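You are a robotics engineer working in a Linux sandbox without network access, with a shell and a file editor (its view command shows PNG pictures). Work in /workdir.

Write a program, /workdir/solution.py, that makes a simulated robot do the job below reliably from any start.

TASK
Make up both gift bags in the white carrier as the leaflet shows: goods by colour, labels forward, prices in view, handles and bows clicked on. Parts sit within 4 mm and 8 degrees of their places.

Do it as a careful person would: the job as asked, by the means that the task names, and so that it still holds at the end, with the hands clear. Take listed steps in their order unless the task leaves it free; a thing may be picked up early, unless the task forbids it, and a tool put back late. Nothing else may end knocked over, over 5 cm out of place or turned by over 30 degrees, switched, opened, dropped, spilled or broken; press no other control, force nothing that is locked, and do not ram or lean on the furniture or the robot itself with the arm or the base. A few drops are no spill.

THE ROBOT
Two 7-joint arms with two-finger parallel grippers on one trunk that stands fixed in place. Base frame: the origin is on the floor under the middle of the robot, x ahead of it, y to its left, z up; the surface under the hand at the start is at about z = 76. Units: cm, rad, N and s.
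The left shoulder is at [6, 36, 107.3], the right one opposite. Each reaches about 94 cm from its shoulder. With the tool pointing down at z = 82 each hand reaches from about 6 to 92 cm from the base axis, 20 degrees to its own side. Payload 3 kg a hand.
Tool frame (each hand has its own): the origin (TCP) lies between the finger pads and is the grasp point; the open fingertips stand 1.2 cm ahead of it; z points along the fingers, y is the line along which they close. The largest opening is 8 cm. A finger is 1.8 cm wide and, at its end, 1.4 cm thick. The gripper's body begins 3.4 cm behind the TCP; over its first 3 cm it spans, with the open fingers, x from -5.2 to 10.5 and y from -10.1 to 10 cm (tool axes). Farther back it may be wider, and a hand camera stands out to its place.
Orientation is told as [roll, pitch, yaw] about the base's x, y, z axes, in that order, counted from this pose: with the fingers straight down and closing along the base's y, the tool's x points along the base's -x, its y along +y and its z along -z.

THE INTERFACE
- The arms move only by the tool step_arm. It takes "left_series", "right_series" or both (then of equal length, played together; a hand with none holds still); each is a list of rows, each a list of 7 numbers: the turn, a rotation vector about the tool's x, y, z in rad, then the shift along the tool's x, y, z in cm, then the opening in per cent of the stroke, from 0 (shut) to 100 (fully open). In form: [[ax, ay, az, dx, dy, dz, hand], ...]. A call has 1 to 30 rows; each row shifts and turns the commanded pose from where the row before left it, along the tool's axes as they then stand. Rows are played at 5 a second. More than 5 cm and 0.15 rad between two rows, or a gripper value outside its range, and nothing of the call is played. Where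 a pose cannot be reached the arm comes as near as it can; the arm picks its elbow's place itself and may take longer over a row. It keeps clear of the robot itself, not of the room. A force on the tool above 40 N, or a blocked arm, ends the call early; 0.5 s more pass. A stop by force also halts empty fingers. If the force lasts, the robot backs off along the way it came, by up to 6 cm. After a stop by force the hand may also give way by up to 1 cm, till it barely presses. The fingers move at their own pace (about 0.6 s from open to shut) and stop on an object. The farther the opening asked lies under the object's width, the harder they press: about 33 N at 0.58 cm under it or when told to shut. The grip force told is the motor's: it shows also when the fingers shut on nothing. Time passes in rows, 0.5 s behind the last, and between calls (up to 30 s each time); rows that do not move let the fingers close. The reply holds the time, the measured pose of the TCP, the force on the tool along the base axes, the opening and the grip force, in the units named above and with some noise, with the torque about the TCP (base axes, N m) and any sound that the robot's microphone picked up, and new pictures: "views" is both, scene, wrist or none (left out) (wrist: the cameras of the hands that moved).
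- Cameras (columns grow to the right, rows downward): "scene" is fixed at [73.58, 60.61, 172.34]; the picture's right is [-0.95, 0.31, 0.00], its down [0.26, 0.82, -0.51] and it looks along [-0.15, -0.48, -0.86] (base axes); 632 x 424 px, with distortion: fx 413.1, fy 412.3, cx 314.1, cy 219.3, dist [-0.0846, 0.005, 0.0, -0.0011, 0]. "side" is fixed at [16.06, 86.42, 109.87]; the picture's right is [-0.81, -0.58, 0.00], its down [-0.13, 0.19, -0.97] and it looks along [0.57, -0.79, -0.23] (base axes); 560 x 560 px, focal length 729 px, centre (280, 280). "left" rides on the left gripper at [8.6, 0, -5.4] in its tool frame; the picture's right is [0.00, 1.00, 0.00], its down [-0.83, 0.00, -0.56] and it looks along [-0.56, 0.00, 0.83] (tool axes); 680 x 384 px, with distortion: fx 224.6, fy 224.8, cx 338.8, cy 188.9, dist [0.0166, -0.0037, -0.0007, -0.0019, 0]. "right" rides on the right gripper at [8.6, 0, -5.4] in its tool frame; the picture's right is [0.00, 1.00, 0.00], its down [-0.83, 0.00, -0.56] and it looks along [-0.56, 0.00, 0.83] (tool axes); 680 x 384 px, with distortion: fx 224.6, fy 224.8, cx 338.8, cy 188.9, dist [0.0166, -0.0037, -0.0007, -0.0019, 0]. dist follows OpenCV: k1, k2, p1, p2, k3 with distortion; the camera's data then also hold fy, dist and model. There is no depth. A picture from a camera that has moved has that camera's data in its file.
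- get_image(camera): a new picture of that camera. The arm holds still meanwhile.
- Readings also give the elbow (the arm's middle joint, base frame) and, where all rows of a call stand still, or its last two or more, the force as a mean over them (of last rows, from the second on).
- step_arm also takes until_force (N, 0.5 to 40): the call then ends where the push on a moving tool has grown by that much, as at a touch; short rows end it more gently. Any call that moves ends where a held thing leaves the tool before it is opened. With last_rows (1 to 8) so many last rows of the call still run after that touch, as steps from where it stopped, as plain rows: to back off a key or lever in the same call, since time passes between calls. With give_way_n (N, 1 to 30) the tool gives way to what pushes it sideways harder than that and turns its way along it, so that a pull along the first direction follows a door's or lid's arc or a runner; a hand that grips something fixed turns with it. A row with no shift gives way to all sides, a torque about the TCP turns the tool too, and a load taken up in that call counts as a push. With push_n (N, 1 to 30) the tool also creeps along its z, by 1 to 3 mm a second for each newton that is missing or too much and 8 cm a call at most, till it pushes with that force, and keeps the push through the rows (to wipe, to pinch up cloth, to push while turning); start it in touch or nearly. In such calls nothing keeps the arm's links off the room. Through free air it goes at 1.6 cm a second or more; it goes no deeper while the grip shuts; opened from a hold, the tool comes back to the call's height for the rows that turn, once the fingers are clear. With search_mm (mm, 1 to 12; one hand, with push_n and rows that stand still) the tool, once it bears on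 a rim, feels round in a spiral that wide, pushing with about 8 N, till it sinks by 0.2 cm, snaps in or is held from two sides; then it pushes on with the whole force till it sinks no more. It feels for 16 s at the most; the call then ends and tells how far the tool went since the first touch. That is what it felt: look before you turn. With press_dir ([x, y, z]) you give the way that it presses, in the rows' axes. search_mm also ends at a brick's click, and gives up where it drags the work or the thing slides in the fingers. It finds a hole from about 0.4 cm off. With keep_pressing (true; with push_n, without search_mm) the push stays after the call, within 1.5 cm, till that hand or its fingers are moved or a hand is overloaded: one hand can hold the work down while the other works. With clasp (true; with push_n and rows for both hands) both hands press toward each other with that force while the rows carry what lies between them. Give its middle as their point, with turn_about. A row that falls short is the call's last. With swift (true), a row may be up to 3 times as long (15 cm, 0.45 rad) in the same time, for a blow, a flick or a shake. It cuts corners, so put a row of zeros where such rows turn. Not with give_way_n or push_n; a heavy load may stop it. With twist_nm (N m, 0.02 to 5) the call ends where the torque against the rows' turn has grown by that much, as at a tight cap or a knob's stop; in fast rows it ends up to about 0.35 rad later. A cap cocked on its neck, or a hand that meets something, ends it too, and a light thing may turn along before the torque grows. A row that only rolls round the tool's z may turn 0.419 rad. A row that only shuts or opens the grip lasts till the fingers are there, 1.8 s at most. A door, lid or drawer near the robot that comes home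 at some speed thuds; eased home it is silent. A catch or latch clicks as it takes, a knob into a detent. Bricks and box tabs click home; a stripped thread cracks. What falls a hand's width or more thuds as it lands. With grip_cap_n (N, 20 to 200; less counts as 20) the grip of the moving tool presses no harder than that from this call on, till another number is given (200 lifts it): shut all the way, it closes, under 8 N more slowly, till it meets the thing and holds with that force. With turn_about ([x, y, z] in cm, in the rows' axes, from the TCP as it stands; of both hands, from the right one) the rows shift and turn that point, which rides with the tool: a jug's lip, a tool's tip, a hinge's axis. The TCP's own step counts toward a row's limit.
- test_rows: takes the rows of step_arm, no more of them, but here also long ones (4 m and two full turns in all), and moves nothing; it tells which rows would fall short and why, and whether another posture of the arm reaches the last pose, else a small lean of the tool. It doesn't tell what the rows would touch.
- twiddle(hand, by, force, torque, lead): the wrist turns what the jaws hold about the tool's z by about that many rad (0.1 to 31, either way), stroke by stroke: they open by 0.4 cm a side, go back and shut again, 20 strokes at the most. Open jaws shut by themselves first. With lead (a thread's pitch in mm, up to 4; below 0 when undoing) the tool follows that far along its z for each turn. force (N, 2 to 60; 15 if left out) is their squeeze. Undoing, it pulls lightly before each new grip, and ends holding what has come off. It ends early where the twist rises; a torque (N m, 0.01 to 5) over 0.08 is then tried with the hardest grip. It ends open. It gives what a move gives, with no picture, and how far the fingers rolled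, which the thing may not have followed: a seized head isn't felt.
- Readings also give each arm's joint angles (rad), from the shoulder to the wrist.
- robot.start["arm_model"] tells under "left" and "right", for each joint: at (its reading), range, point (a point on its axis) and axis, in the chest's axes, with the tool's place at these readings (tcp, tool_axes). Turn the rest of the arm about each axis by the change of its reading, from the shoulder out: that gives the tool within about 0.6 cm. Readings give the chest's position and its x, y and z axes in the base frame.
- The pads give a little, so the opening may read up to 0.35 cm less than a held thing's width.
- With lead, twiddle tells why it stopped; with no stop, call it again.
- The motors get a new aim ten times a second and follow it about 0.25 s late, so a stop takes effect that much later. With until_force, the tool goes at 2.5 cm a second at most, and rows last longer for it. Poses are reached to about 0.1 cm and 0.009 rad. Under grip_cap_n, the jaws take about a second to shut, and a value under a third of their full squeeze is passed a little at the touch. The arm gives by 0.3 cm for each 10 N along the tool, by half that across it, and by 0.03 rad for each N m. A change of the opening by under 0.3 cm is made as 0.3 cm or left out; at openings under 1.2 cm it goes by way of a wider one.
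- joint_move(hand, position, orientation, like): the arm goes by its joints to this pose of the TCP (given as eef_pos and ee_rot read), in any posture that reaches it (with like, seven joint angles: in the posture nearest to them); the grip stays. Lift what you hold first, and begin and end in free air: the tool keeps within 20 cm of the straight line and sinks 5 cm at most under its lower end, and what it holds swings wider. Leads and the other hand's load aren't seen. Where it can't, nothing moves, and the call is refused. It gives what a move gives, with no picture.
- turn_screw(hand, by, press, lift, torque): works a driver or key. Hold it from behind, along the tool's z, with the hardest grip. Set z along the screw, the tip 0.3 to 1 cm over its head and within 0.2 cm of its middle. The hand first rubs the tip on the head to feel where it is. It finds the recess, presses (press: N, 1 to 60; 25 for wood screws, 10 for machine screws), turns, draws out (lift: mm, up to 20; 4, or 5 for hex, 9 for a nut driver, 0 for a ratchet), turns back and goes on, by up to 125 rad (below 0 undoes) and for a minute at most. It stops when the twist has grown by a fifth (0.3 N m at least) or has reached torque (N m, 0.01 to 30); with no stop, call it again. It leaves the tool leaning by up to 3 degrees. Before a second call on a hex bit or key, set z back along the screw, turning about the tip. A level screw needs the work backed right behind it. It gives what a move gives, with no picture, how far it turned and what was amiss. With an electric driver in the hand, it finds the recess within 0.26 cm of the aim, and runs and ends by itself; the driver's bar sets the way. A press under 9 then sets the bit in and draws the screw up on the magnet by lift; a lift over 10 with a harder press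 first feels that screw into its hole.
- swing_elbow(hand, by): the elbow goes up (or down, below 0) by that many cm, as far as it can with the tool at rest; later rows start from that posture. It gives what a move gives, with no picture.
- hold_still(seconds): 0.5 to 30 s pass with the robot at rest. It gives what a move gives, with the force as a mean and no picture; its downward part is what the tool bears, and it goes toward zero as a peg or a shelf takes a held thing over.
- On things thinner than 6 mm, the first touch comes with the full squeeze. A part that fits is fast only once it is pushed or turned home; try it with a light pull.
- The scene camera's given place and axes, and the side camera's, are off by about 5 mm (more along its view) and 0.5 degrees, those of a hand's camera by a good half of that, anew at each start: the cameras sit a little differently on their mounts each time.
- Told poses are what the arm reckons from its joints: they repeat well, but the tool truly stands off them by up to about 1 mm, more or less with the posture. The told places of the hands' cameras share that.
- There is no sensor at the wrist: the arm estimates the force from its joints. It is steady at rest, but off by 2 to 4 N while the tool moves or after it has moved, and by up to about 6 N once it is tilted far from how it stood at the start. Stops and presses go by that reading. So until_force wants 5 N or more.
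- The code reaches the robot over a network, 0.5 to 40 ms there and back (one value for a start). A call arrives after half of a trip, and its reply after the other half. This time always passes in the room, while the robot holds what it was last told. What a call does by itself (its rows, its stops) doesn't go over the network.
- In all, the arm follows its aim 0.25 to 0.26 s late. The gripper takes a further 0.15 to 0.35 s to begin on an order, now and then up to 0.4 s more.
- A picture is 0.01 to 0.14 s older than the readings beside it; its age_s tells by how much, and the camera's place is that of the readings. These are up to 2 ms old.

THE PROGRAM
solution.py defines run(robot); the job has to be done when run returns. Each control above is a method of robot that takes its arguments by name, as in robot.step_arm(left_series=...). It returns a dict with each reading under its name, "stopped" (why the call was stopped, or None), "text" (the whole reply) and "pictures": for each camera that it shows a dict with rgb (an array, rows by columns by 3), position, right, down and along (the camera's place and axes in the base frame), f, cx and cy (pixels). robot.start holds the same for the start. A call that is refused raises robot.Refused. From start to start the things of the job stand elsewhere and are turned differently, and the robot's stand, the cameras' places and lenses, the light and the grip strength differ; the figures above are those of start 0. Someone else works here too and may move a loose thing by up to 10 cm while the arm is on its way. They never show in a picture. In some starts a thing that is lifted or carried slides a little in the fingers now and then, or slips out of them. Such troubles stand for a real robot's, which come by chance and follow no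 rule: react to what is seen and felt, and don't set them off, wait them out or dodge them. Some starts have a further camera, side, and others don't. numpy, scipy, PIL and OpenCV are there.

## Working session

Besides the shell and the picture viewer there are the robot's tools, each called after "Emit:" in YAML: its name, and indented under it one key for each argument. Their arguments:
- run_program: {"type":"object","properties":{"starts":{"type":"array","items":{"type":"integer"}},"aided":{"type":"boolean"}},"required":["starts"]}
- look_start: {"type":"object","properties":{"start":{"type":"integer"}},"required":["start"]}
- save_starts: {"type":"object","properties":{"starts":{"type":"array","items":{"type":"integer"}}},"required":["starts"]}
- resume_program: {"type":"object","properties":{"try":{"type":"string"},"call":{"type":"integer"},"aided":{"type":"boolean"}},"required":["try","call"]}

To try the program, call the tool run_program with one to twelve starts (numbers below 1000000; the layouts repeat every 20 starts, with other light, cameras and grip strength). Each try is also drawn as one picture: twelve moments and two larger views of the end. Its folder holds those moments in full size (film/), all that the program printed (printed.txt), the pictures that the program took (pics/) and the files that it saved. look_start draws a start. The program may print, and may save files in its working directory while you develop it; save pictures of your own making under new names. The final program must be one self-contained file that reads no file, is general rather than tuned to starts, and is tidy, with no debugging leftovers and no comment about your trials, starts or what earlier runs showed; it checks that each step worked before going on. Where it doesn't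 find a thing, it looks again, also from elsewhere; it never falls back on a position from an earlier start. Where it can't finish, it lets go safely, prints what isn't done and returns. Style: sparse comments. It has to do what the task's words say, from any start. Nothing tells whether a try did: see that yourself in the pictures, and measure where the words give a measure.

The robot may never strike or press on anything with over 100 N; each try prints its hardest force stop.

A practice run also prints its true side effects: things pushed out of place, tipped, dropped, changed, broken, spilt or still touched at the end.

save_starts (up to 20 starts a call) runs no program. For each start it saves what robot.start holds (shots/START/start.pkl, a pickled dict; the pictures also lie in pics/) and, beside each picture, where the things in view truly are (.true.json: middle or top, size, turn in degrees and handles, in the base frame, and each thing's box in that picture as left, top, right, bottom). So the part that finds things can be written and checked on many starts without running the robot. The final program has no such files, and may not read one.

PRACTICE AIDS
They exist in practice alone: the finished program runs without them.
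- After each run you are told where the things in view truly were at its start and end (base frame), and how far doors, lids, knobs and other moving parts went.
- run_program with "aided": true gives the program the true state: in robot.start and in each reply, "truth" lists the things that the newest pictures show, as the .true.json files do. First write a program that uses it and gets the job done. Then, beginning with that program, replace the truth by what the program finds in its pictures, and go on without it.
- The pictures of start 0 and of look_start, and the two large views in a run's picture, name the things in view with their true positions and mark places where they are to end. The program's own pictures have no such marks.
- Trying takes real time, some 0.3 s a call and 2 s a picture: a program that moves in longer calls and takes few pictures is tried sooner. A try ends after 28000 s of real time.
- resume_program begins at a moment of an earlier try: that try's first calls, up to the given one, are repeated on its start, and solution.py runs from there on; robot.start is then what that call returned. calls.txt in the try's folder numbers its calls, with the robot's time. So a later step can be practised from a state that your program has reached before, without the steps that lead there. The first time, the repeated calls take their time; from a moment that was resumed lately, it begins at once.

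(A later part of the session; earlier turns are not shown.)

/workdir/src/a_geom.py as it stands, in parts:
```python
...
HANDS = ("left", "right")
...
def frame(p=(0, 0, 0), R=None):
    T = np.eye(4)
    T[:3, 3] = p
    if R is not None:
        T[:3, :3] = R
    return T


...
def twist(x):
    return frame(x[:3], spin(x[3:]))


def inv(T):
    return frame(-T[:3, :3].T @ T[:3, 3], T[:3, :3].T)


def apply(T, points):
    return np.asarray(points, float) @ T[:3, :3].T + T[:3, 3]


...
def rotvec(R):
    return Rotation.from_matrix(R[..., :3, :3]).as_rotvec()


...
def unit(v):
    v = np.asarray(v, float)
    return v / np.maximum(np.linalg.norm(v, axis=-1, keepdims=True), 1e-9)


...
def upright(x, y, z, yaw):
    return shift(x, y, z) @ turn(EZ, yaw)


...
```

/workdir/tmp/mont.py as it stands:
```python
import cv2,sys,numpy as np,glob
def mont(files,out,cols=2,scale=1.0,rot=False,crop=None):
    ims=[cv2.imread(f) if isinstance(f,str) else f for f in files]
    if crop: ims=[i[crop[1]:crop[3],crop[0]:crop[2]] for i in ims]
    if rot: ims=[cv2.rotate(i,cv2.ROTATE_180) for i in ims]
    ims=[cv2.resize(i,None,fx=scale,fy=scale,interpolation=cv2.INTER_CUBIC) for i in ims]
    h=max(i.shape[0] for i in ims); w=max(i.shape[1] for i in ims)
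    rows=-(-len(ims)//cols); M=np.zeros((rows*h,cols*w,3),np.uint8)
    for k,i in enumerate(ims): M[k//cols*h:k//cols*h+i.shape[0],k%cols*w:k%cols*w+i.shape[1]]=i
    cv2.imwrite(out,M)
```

View /workdir/tmp/a.png

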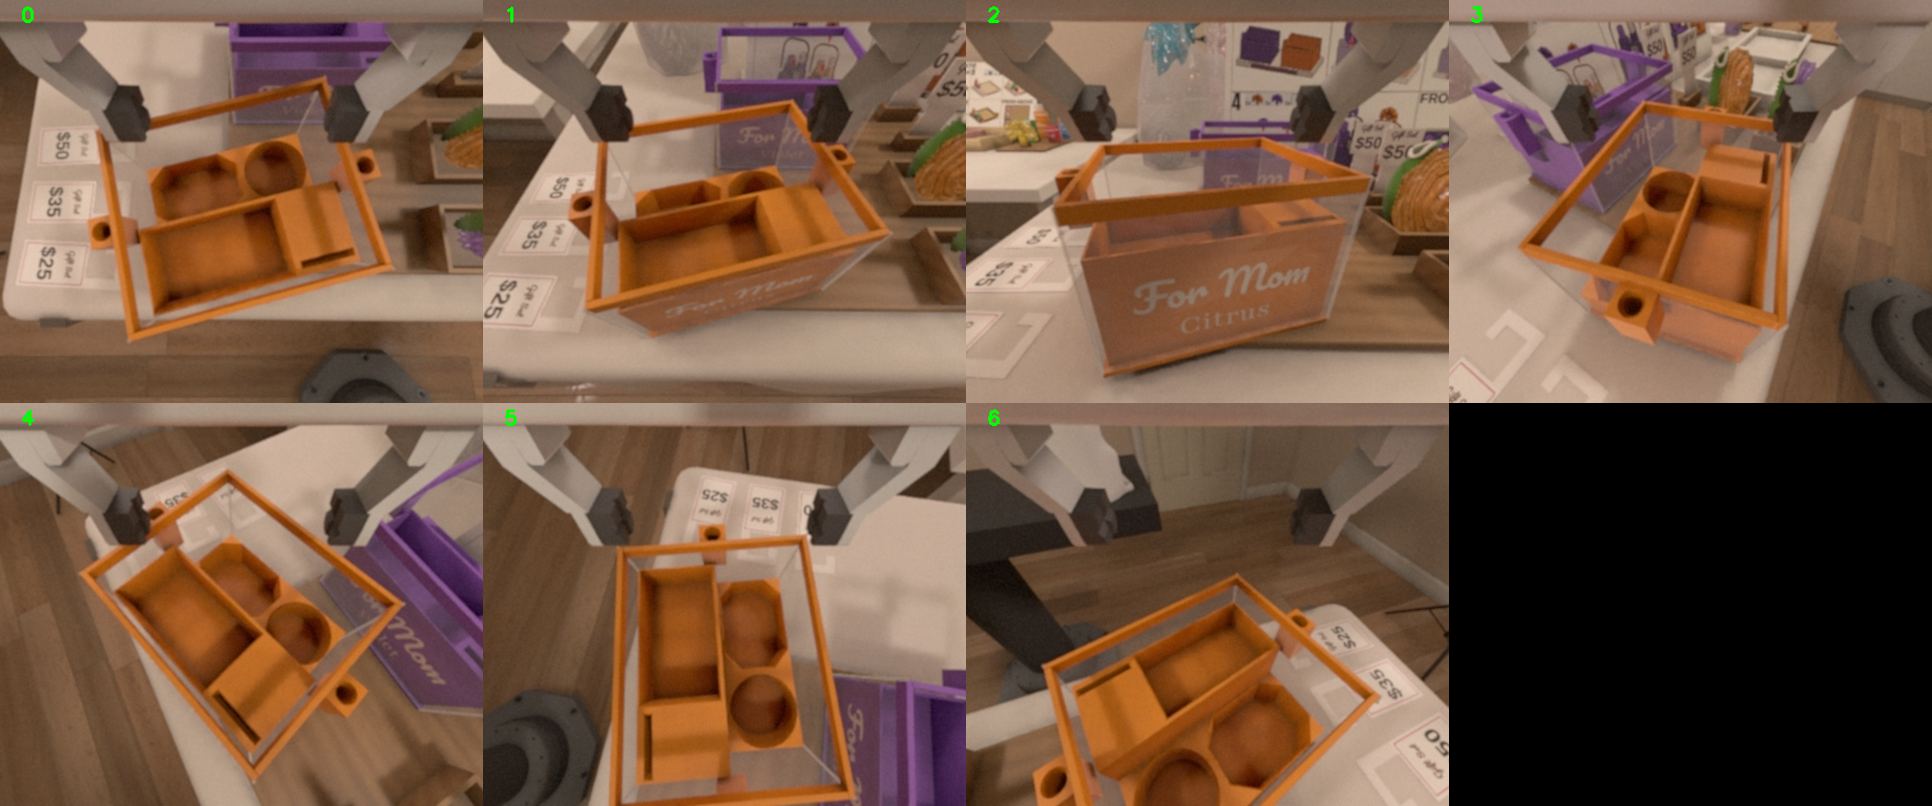

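View /workdir/tmp/b.png

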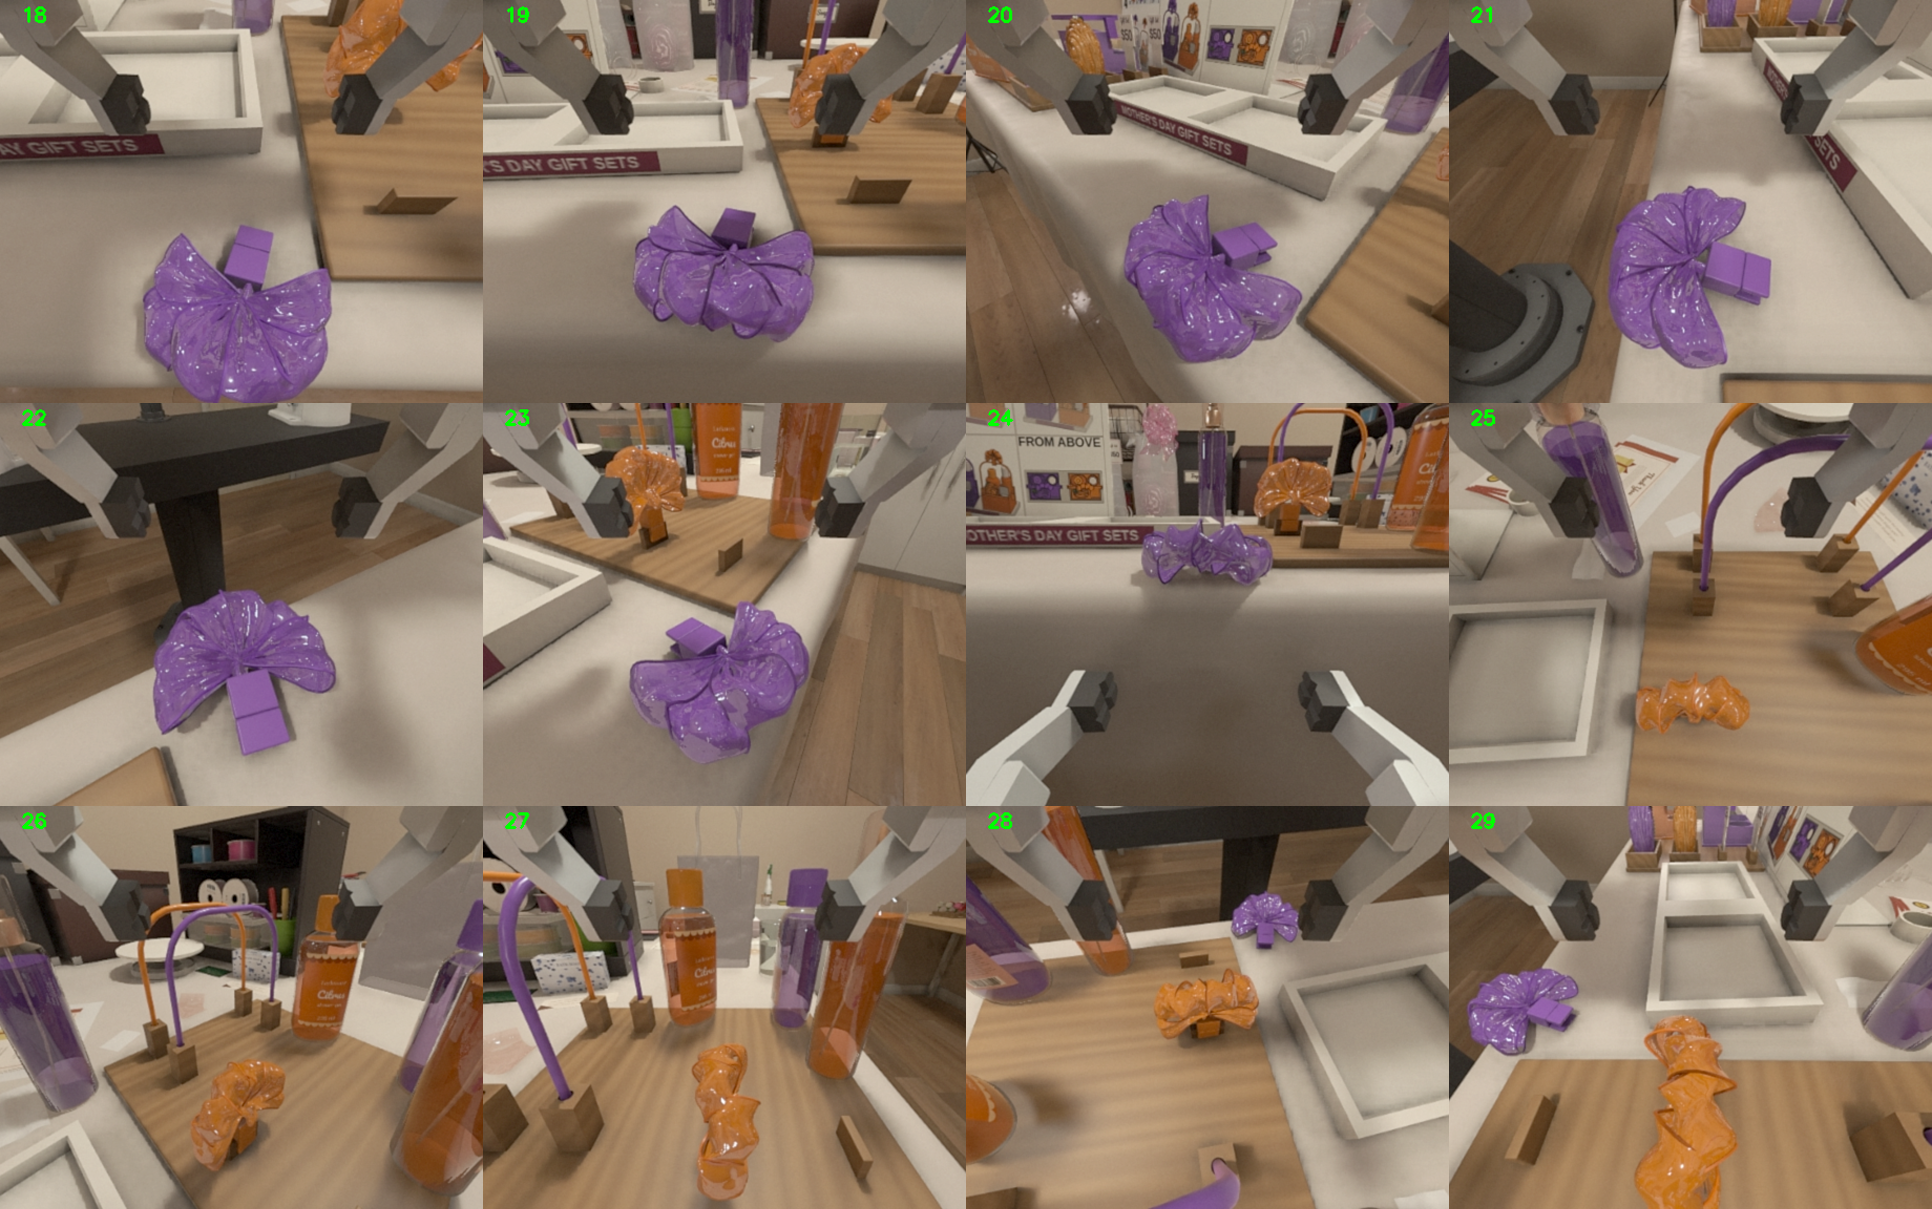

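View /workdir/tmp/c.png

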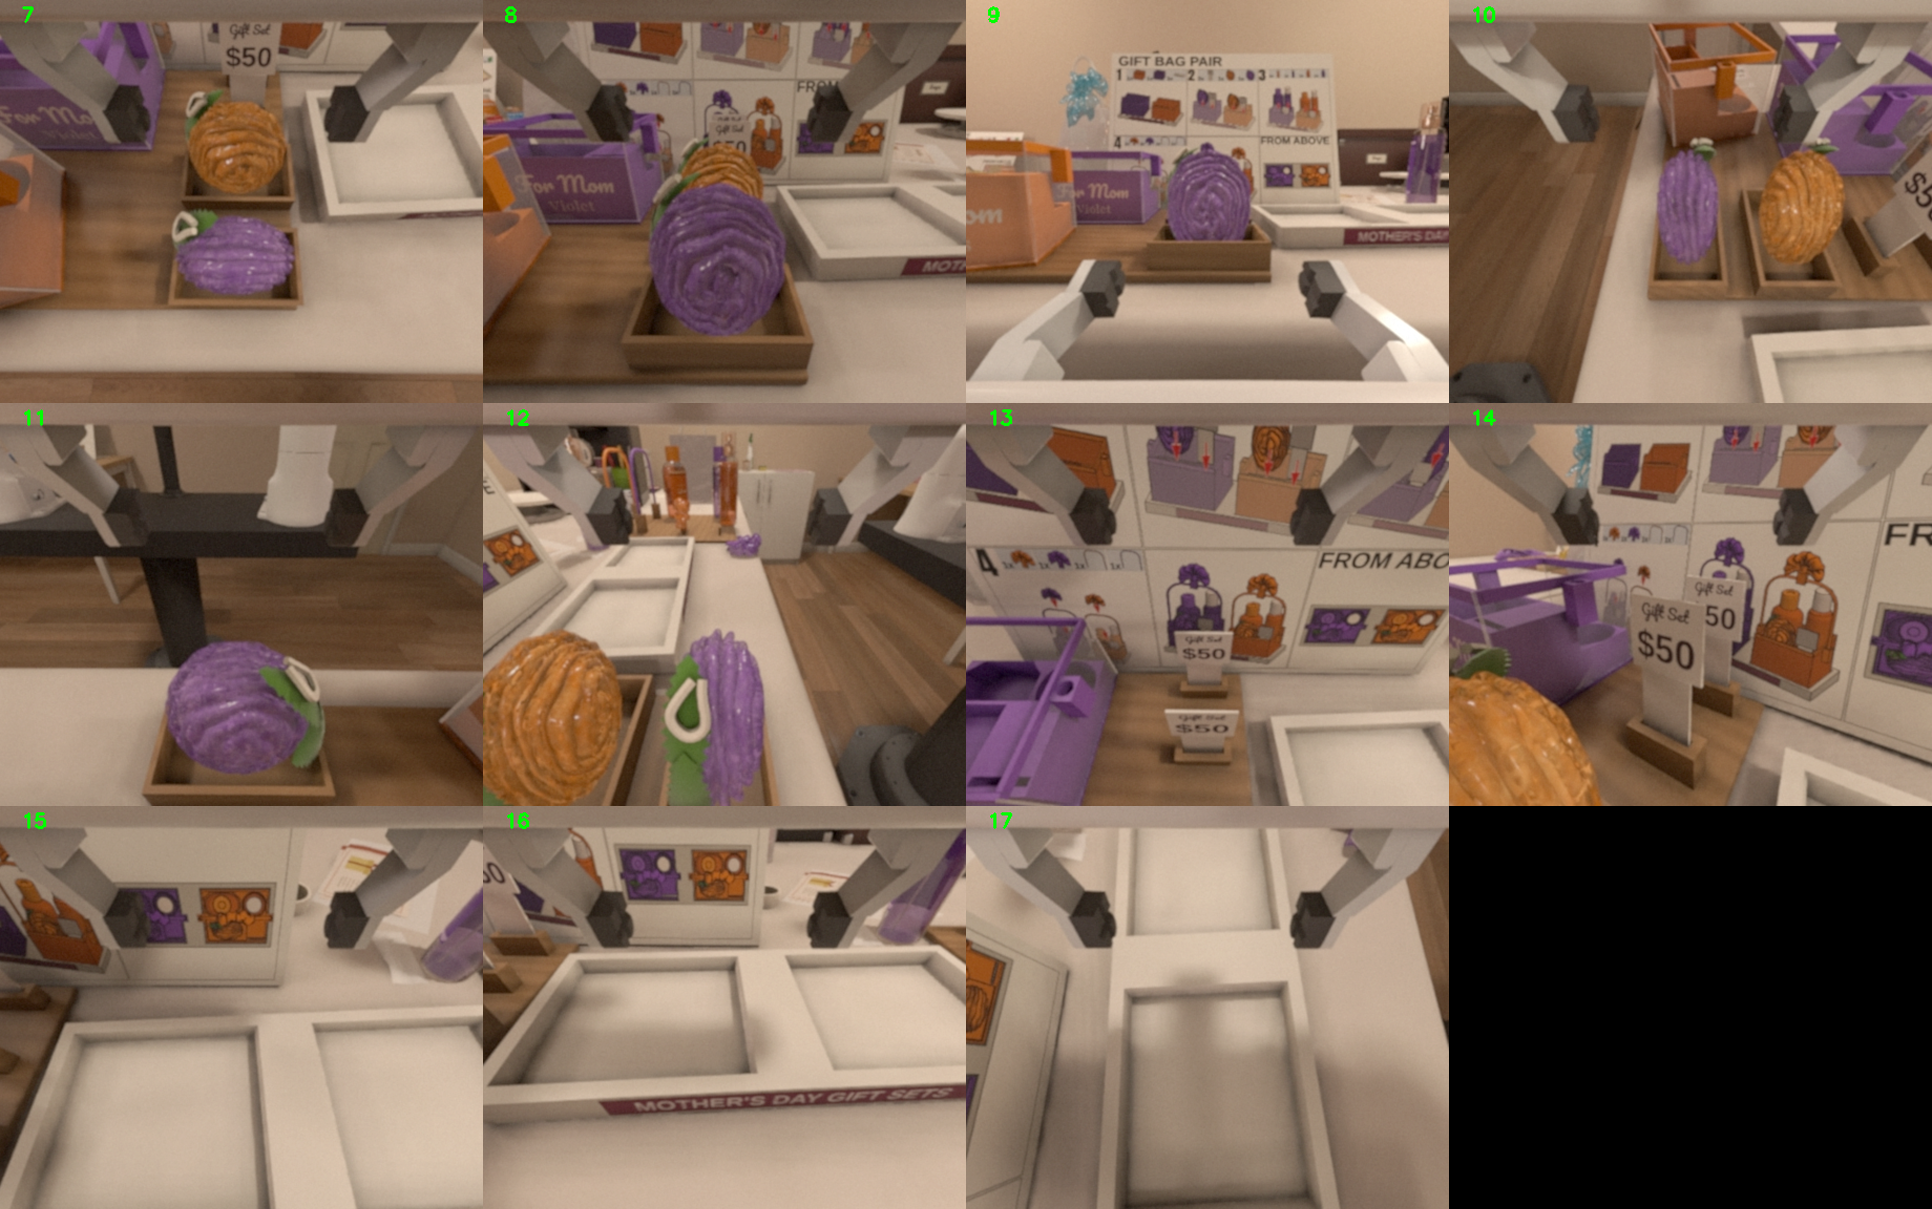

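View /workdir/tmp/d.png

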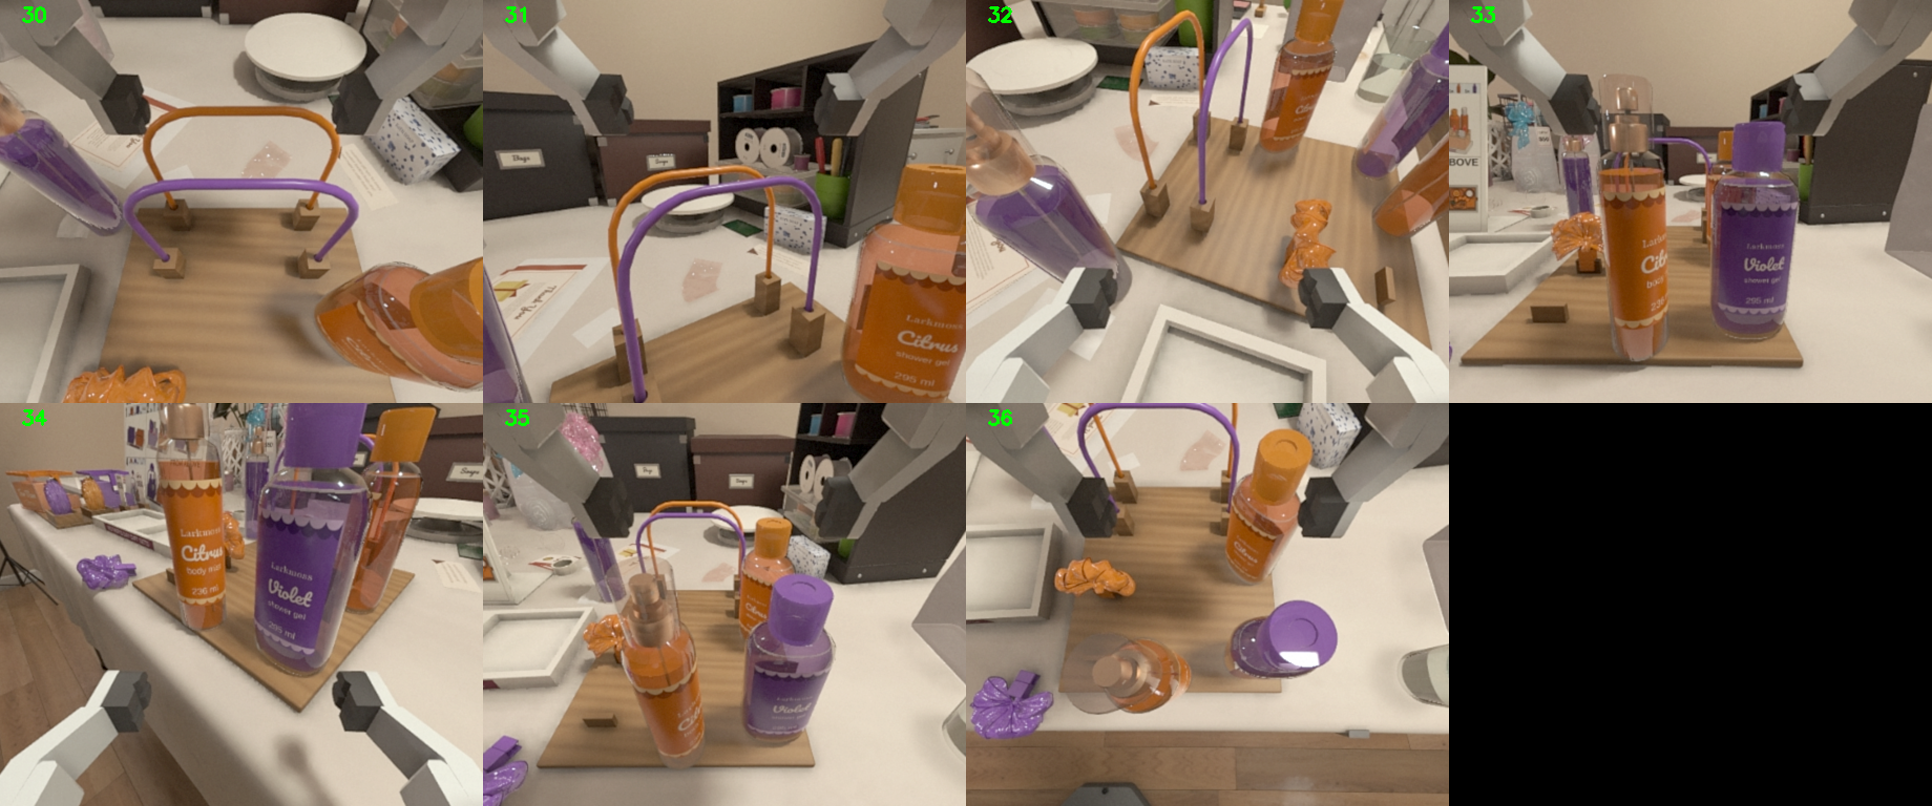

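```bash
cd /workdir; cat > tmp/ba.py <<'E'
import pickle,sys,time
exec(open('/workdir/src/a_geom.py').read())
from scipy.optimize import least_squares
np.set_printoptions(precision=3,suppress=True,linewidth=160)
def undist(pic):
    K=np.array([[pic['f'],0,pic['cx']],[0,pic.get('fy',pic['f']),pic['cy']],[0,0,1]])
    m=cv2.initUndistortRectifyMap(K,np.array(pic['dist']),None,K,pic['rgb'].shape[1::-1],cv2.CV_32FC1)
    return cv2.remap(pic['rgb'],*m,cv2.INTER_CUBIC,borderMode=cv2.BORDER_REPLICATE),K
def told(pic):
    U,_,V=np.linalg.svd(np.array([pic['right'],pic['down'],pic['along']]).T)
    return frame(pic['position'],U@V)
def feats(s):
    im,K=undist(s['pic']); g=cv2.cvtColor(im,cv2.COLOR_RGB2GRAY)
    g=cv2.createCLAHE(2,(6,4)).apply(g)
    m=np.full(g.shape,255,np.uint8); m[360:]=0
    cv2.fillPoly(m,[np.array([[70,384],[200,245],[265,245],[265,305],[190,384]]),np.array([[610,384],[480,245],[415,245],[415,305],[490,384]])],0)
    k,d=cv2.SIFT_create(1200,contrastThreshold=0.02,enable_precise_upscale=True).detectAndCompute(g,m)
    p=np.array([x.pt for x in k]); r=unit(np.c_[p,np.ones(len(p))]@np.linalg.inv(K).T)
    d=np.sqrt(d/d.sum(1,keepdims=True))
    return r,d
def resid(Ca,Cb,ra,rb):
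    a=np.einsum('nij,nj->ni',Ca[:,:3,:3],ra); b=np.einsum('nij,nj->ni',Cb[:,:3,:3],rb); t=unit(Cb[:,:3,3]-Ca[:,:3,3])
    na=np.cross(t,a); nb=np.cross(t,b)
    return 224*(na*b).sum(1)/np.sqrt((na**2).sum(1)+(nb**2).sum(1)+1e-6)
def matches(S):
    F=[feats(s) for s in S]; C=np.array([told(s['pic']) for s in S]); M=[]
    for i in range(len(S)):
        for j in range(i):
            if np.linalg.norm(C[i,:3,3]-C[j,:3,3])<2: continue
            D=F[i][1]@F[j][1].T; b=D.argmax(1); top=np.sort(D,1)[:,-2:]; d=np.sqrt(np.maximum(2-2*top,0))
            a=np.nonzero((d[:,1]<0.8*d[:,0])&(D.argmax(0)[b]==np.arange(len(b))))[0]
            if len(a)<8: continue
            ra,rb=F[i][0][a],F[j][0][b[a]]
            e=resid(C[[i]*len(a)],C[[j]*len(a)],ra,rb); k=np.abs(e)<8
            if k.sum()>=8 and k.mean()>0.4: M.append(np.c_[np.full(k.sum(),i),np.full(k.sum(),j),ra[k],rb[k]])
    return C,np.vstack(M)
def calib(C,M,perview=False):
    I,J=M[:,0].astype(int),M[:,1].astype(int)
    def cams(x):
        Cc=C@twist(x[:6])
        if perview: Cc=np.array([c@twist(y) for c,y in zip(Cc,x[6:].reshape(-1,6))])
        return Cc
    sg=np.array([.3,.3,.3,.005,.005,.005]+([.04,.04,.04,.001,.001,.001]*len(C) if perview else []))
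    def f(x):
        Cc=cams(x); return np.r_[resid(Cc[I],Cc[J],M[:,2:5],M[:,5:8]),x/sg*0.3]
    x=np.zeros(len(sg))
    for sc in (2,0.4): r=least_squares(f,x,loss='cauchy',f_scale=sc,x_scale=sg); x=r.x
    return x,cams(x),np.median(np.abs(r.fun[:len(M)]))
if __name__=='__main__':
    S=pickle.load(open('runs/004_start0/shots.pkl','rb'))
    for h in HANDS:
        Sh=[s for s in S if s['hand']==h]
        print(np.array([np.r_[(inv(s['T'])@told(s['pic']))[:3,3],rotvec(inv(s['T'])@told(s['pic']))] for s in Sh[:4]]))
        t=time.time(); C,M=matches(Sh); print(h,len(M),time.time()-t)
        for pv in (False,True):
            x,Cc,m=calib(C,M,pv); print(x[:3],np.degrees(x[3:6]),m)
        print('per view std',x[6:].reshape(-1,6).std(0)*[1,1,1,57,57,57])
        for k in range(3):
            keep=np.random.RandomState(k).permutation(len(C))[:len(C)//2]
            xx,_,m=calib(C,M[np.isin(M[:,0],keep)&np.isin(M[:,1],keep)]); print('  half',xx[:3],np.degrees(xx[3:6]),m)
        for s,c in zip(Sh,Cc): s['C']=c; s['im'],s['K']=undist(s['pic'])
    pickle.dump(S,open('tmp/S0.pkl','wb'))
E
python3 tmp/ba.py
```

```text
[[ 8.551  0.114 -5.477 -0.468 -0.469  1.519]
 [ 8.535  0.094 -5.42  -0.468 -0.467  1.518]
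 [ 8.542  0.089 -5.399 -0.469 -0.467  1.518]
 [ 8.667  0.101 -5.442 -0.469 -0.467  1.518]]
left 907 1.550297498703003
[-0.219  0.167 -0.342] [-0.15  -0.127 -0.184] 0.22719168337935358
[-0.243  0.18  -0.339] [-0.14  -0.032 -0.209] 0.17167026337058852
per view std [0.015 0.015 0.018 0.054 0.028 0.028]
  half [-0.138  0.119 -0.27 ] [-0.1   -0.28  -0.183] 0.1764034635024861
  half [-0.197  0.142 -0.324] [-0.143 -0.217 -0.189] 0.2099690947223818
  half [-0.267  0.161 -0.462] [-0.186 -0.047 -0.033] 0.285692241377105
[[ 8.612 -0.032 -5.39  -0.468 -0.467  1.518]
 [ 8.62  -0.021 -5.428 -0.469 -0.468  1.518]
 [ 8.59  -0.031 -5.409 -0.469 -0.468  1.518]
 [ 8.62  -0.028 -5.401 -0.468 -0.467  1.518]]
right 791 1.613339900970459
[-0.102  0.002  0.17 ] [-0.205  0.192 -0.11 ] 0.20074057123339648
[-0.085  0.01   0.149] [-0.194  0.176 -0.118] 0.1691263368841416
per view std [0.01  0.015 0.082 0.018 0.016 0.058]
  half [-0.069 -0.032  0.217] [-0.212  0.168 -0.181] 0.15169554475116173
  half [-0.107  0.018  0.069] [-0.202  0.198 -0.103] 0.1509367702280132
  half [-0.089 -0.264  0.547] [-0.28   0.085 -0.005] 0.3126689069771475
```

```bash
cd /workdir; cat > tmp/meas.py <<'E'
import pickle,sys,time
sys.path.insert(0,'/workdir/tmp')
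exec(open('/workdir/src/a_geom.py').read())
from mont import mont
np.set_printoptions(precision=3,suppress=True,linewidth=160)
def proj(s,P):
    c=apply(inv(s['C']),P); return c[...,:2]/np.maximum(c[...,2:],1e-3)*np.diag(s['K'])[:2]+s['K'][:2,2]
def bright(a,g=0.7): return np.clip((a/255.)**g*255,0,255).astype(np.uint8)
def rect(s,T,plane,lim,ppc=40,grid=1,label=''):
    ax,val=plane; u=np.arange(lim[0],lim[1],1/ppc); v=np.arange(lim[3],lim[2],-1/ppc); U,V=np.meshgrid(u,v)
    P=np.stack({'z':[U,V,0*U+val],'y':[U,0*U+val,V],'x':[0*U+val,U,V]}[ax],-1)
    px=proj(s,apply(T,P)).astype(np.float32)
    o=bright(cv2.remap(s['im'],px[...,0],px[...,1],cv2.INTER_CUBIC))[...,::-1].copy()
    for a in np.arange(np.ceil(lim[0]),lim[1],grid):
        for b in np.arange(np.ceil(lim[2]),lim[3],grid):
            cv2.drawMarker(o,(int(round((a-lim[0])*ppc)),int(round((lim[3]-b)*ppc))),(0,255,0) if a and b else (255,255,0),cv2.MARKER_CROSS,5,1)
        cv2.putText(o,'%g'%a,(int((a-lim[0])*ppc)-5,12),0,0.4,(255,0,0),1)
    for b in np.arange(np.ceil(lim[2]),lim[3],grid): cv2.putText(o,'%g'%b,(0,int((lim[3]-b)*ppc)+4),0,0.4,(255,0,0),1)
    cv2.putText(o,label+' %s=%g'%plane,(25,30),0,0.55,(0,0,0),2)
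    return o
def tri(S,obs):
    A=np.zeros((3,3)); b=np.zeros(3)
    for i,u,v in obs:
        s=S[i]; d=s['C'][:3,:3]@unit(np.linalg.solve(s['K'],[u,v,1])); M=np.eye(3)-np.outer(d,d); A+=M; b+=M@s['C'][:3,3]
    return np.linalg.solve(A,b)
E
python3 - <<'E'
exec(open('tmp/meas.py').read())
S=pickle.load(open('tmp/S0.pkl','rb'))
T=upright(62.9,43.7,76.8,-76)
L=(-8.5,8.5,-6.2,6.2)
mont([rect(S[i],T,('z',z),L,37,label=str(i)) for z in (9.5,7.0,3.5) for i in (0,4,5)],'tmp/a.png',3)
E
```

```text
(no output)
```

View /workdir/tmp/a.png

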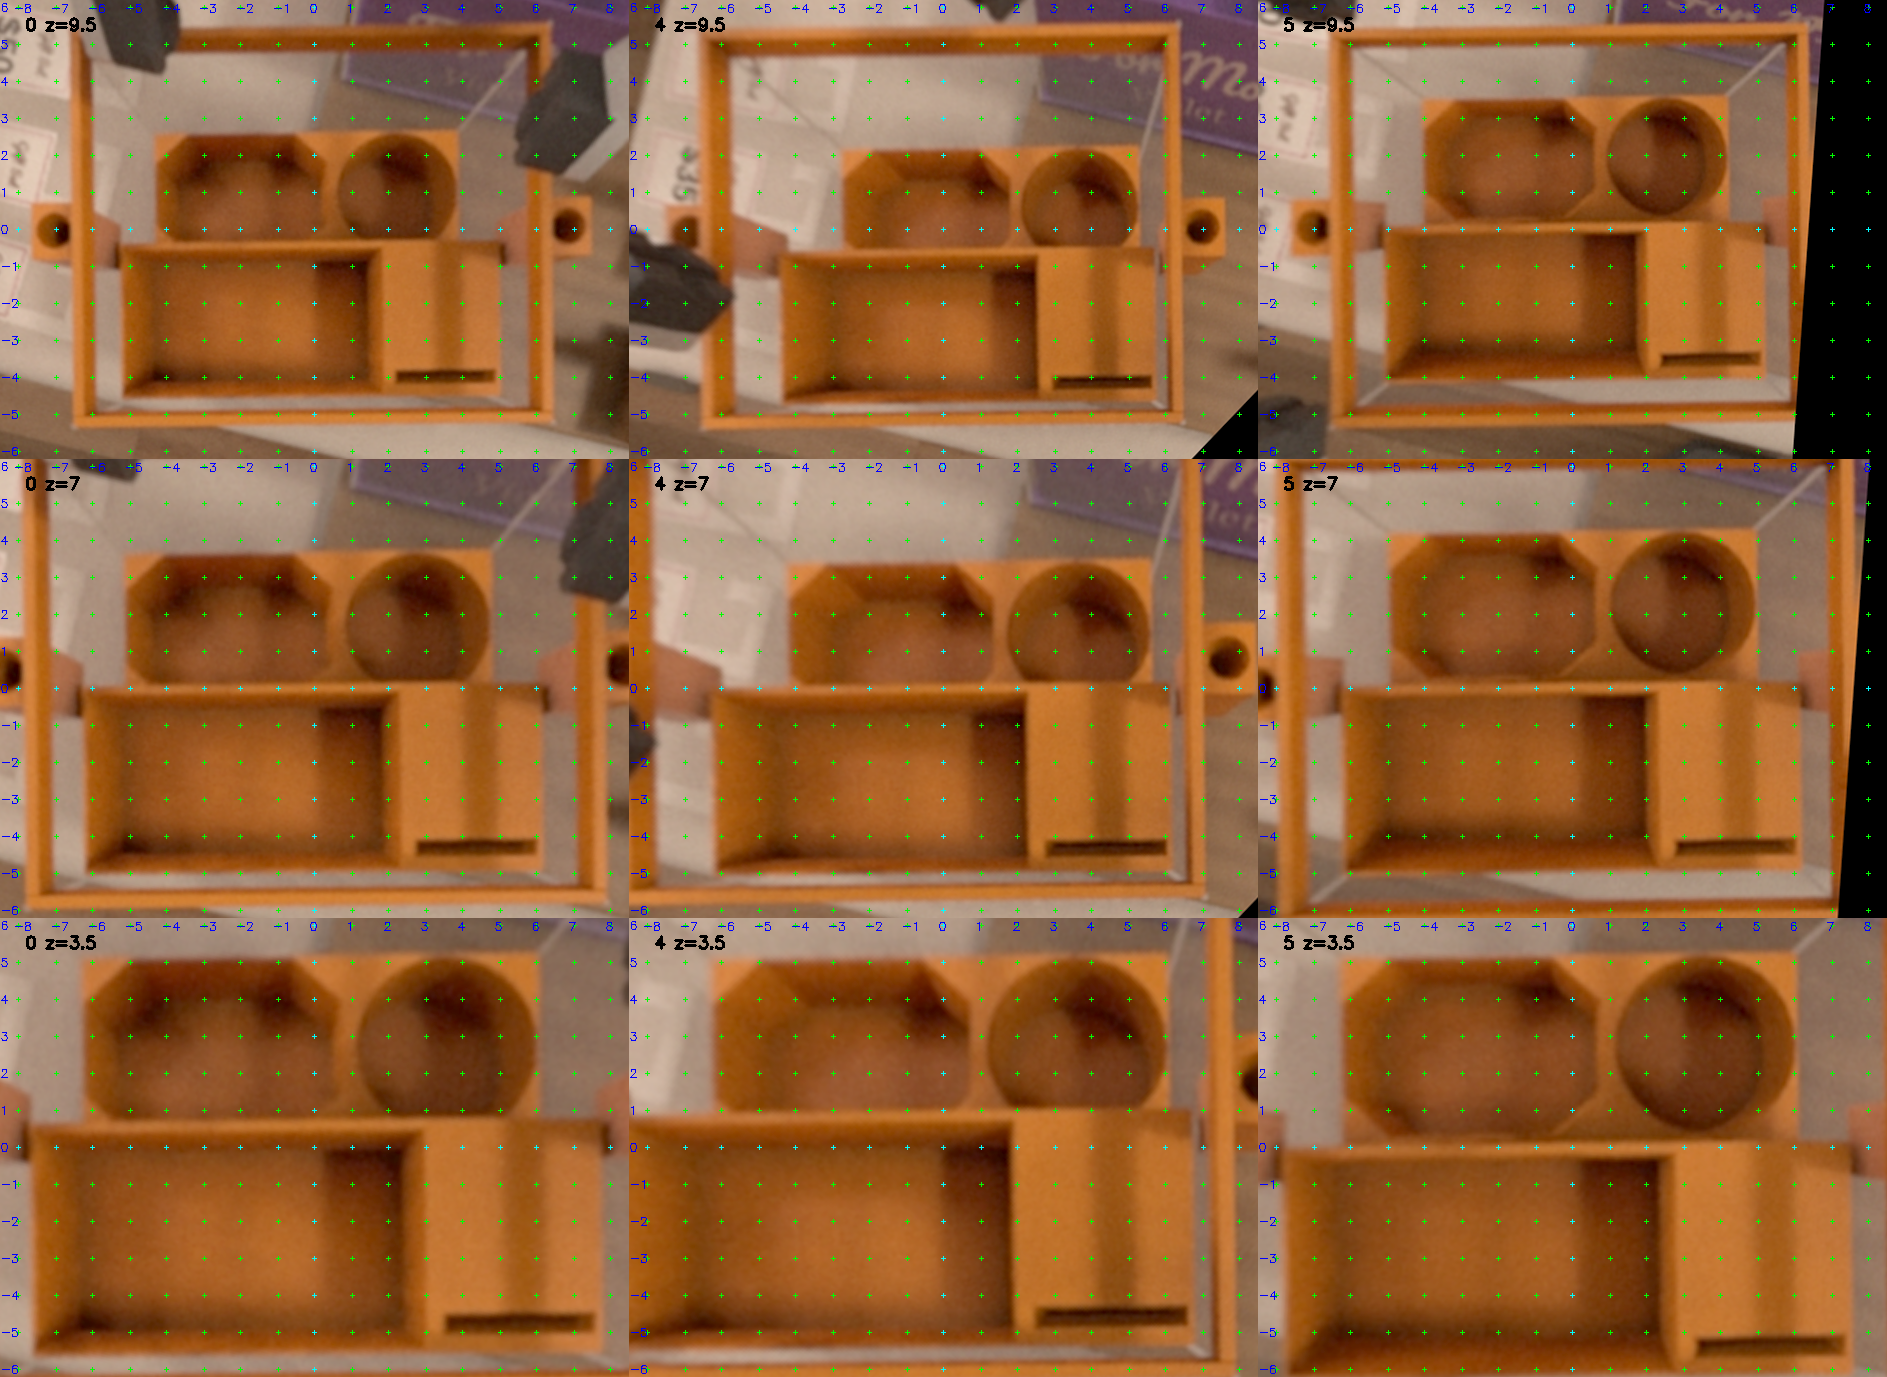

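```bash
cd /workdir; python3 - <<'E'
exec(open('tmp/meas.py').read())
S=pickle.load(open('tmp/S0.pkl','rb'))
T=upright(62.9,43.7,76.8,-76)
ims=[rect(S[2],T,('y',-5.3),(-8.5,8.5,-1,11),37,label='2'),rect(S[3],T,('x',-7.75),(-6,6,0,11),37,label='3'),rect(S[6],T,('y',0.15),(-8.5,8.5,-1,11),37,label='6')]
T=upright(72.5,-0.7,76,-87)
ims+=[rect(S[i],T,('z',2.4),(-17.5,8,-8,8),25,label=str(i)) for i in (15,17)]+[rect(S[19],T,('y',-6.6),(-3,18,-3,5),30,label='19')]
T=upright(75.7,22,76.8,-90)
ims+=[rect(S[14],T,('y',0),(-4,4,-1,11),37,label='14'),rect(S[13],T,('z',1.3),(-4,4,-3,8),37,label='13')]
T=upright(79.8,-33.5,76.8,-90)
ims+=[rect(S[31],T,('y',0),(-10,10,-1,17),25,label='31')]
mont(ims,'tmp/a.png',3)
ims=[]
T=upright(61.8,-42.9,76.8,-90)
ims+=[rect(S[33],T,('y',0),(-5,5,-1,20),37,label='33')]
T=upright(59.8,-33.9,76.8,-90)
ims+=[rect(S[33],T,('y',0),(-5,5,-1,20),37,label='33')]
T=upright(70,-25.3,76.8,-90)
ims+=[rect(S[24],T,('y',0),(-5,5,-1,10),37,label='24')]
T=upright(61.1,22.7,76.8,-90)
ims+=[rect(S[9],T,('y',0),(-5,5,-1,10),37,label='9')]
ims+=[rect(S[7],T,('z',2.2),(-5,5,-4,12),37,label='7')]
mont(ims,'tmp/b.png',5)
E
```

```text
(no output)
```

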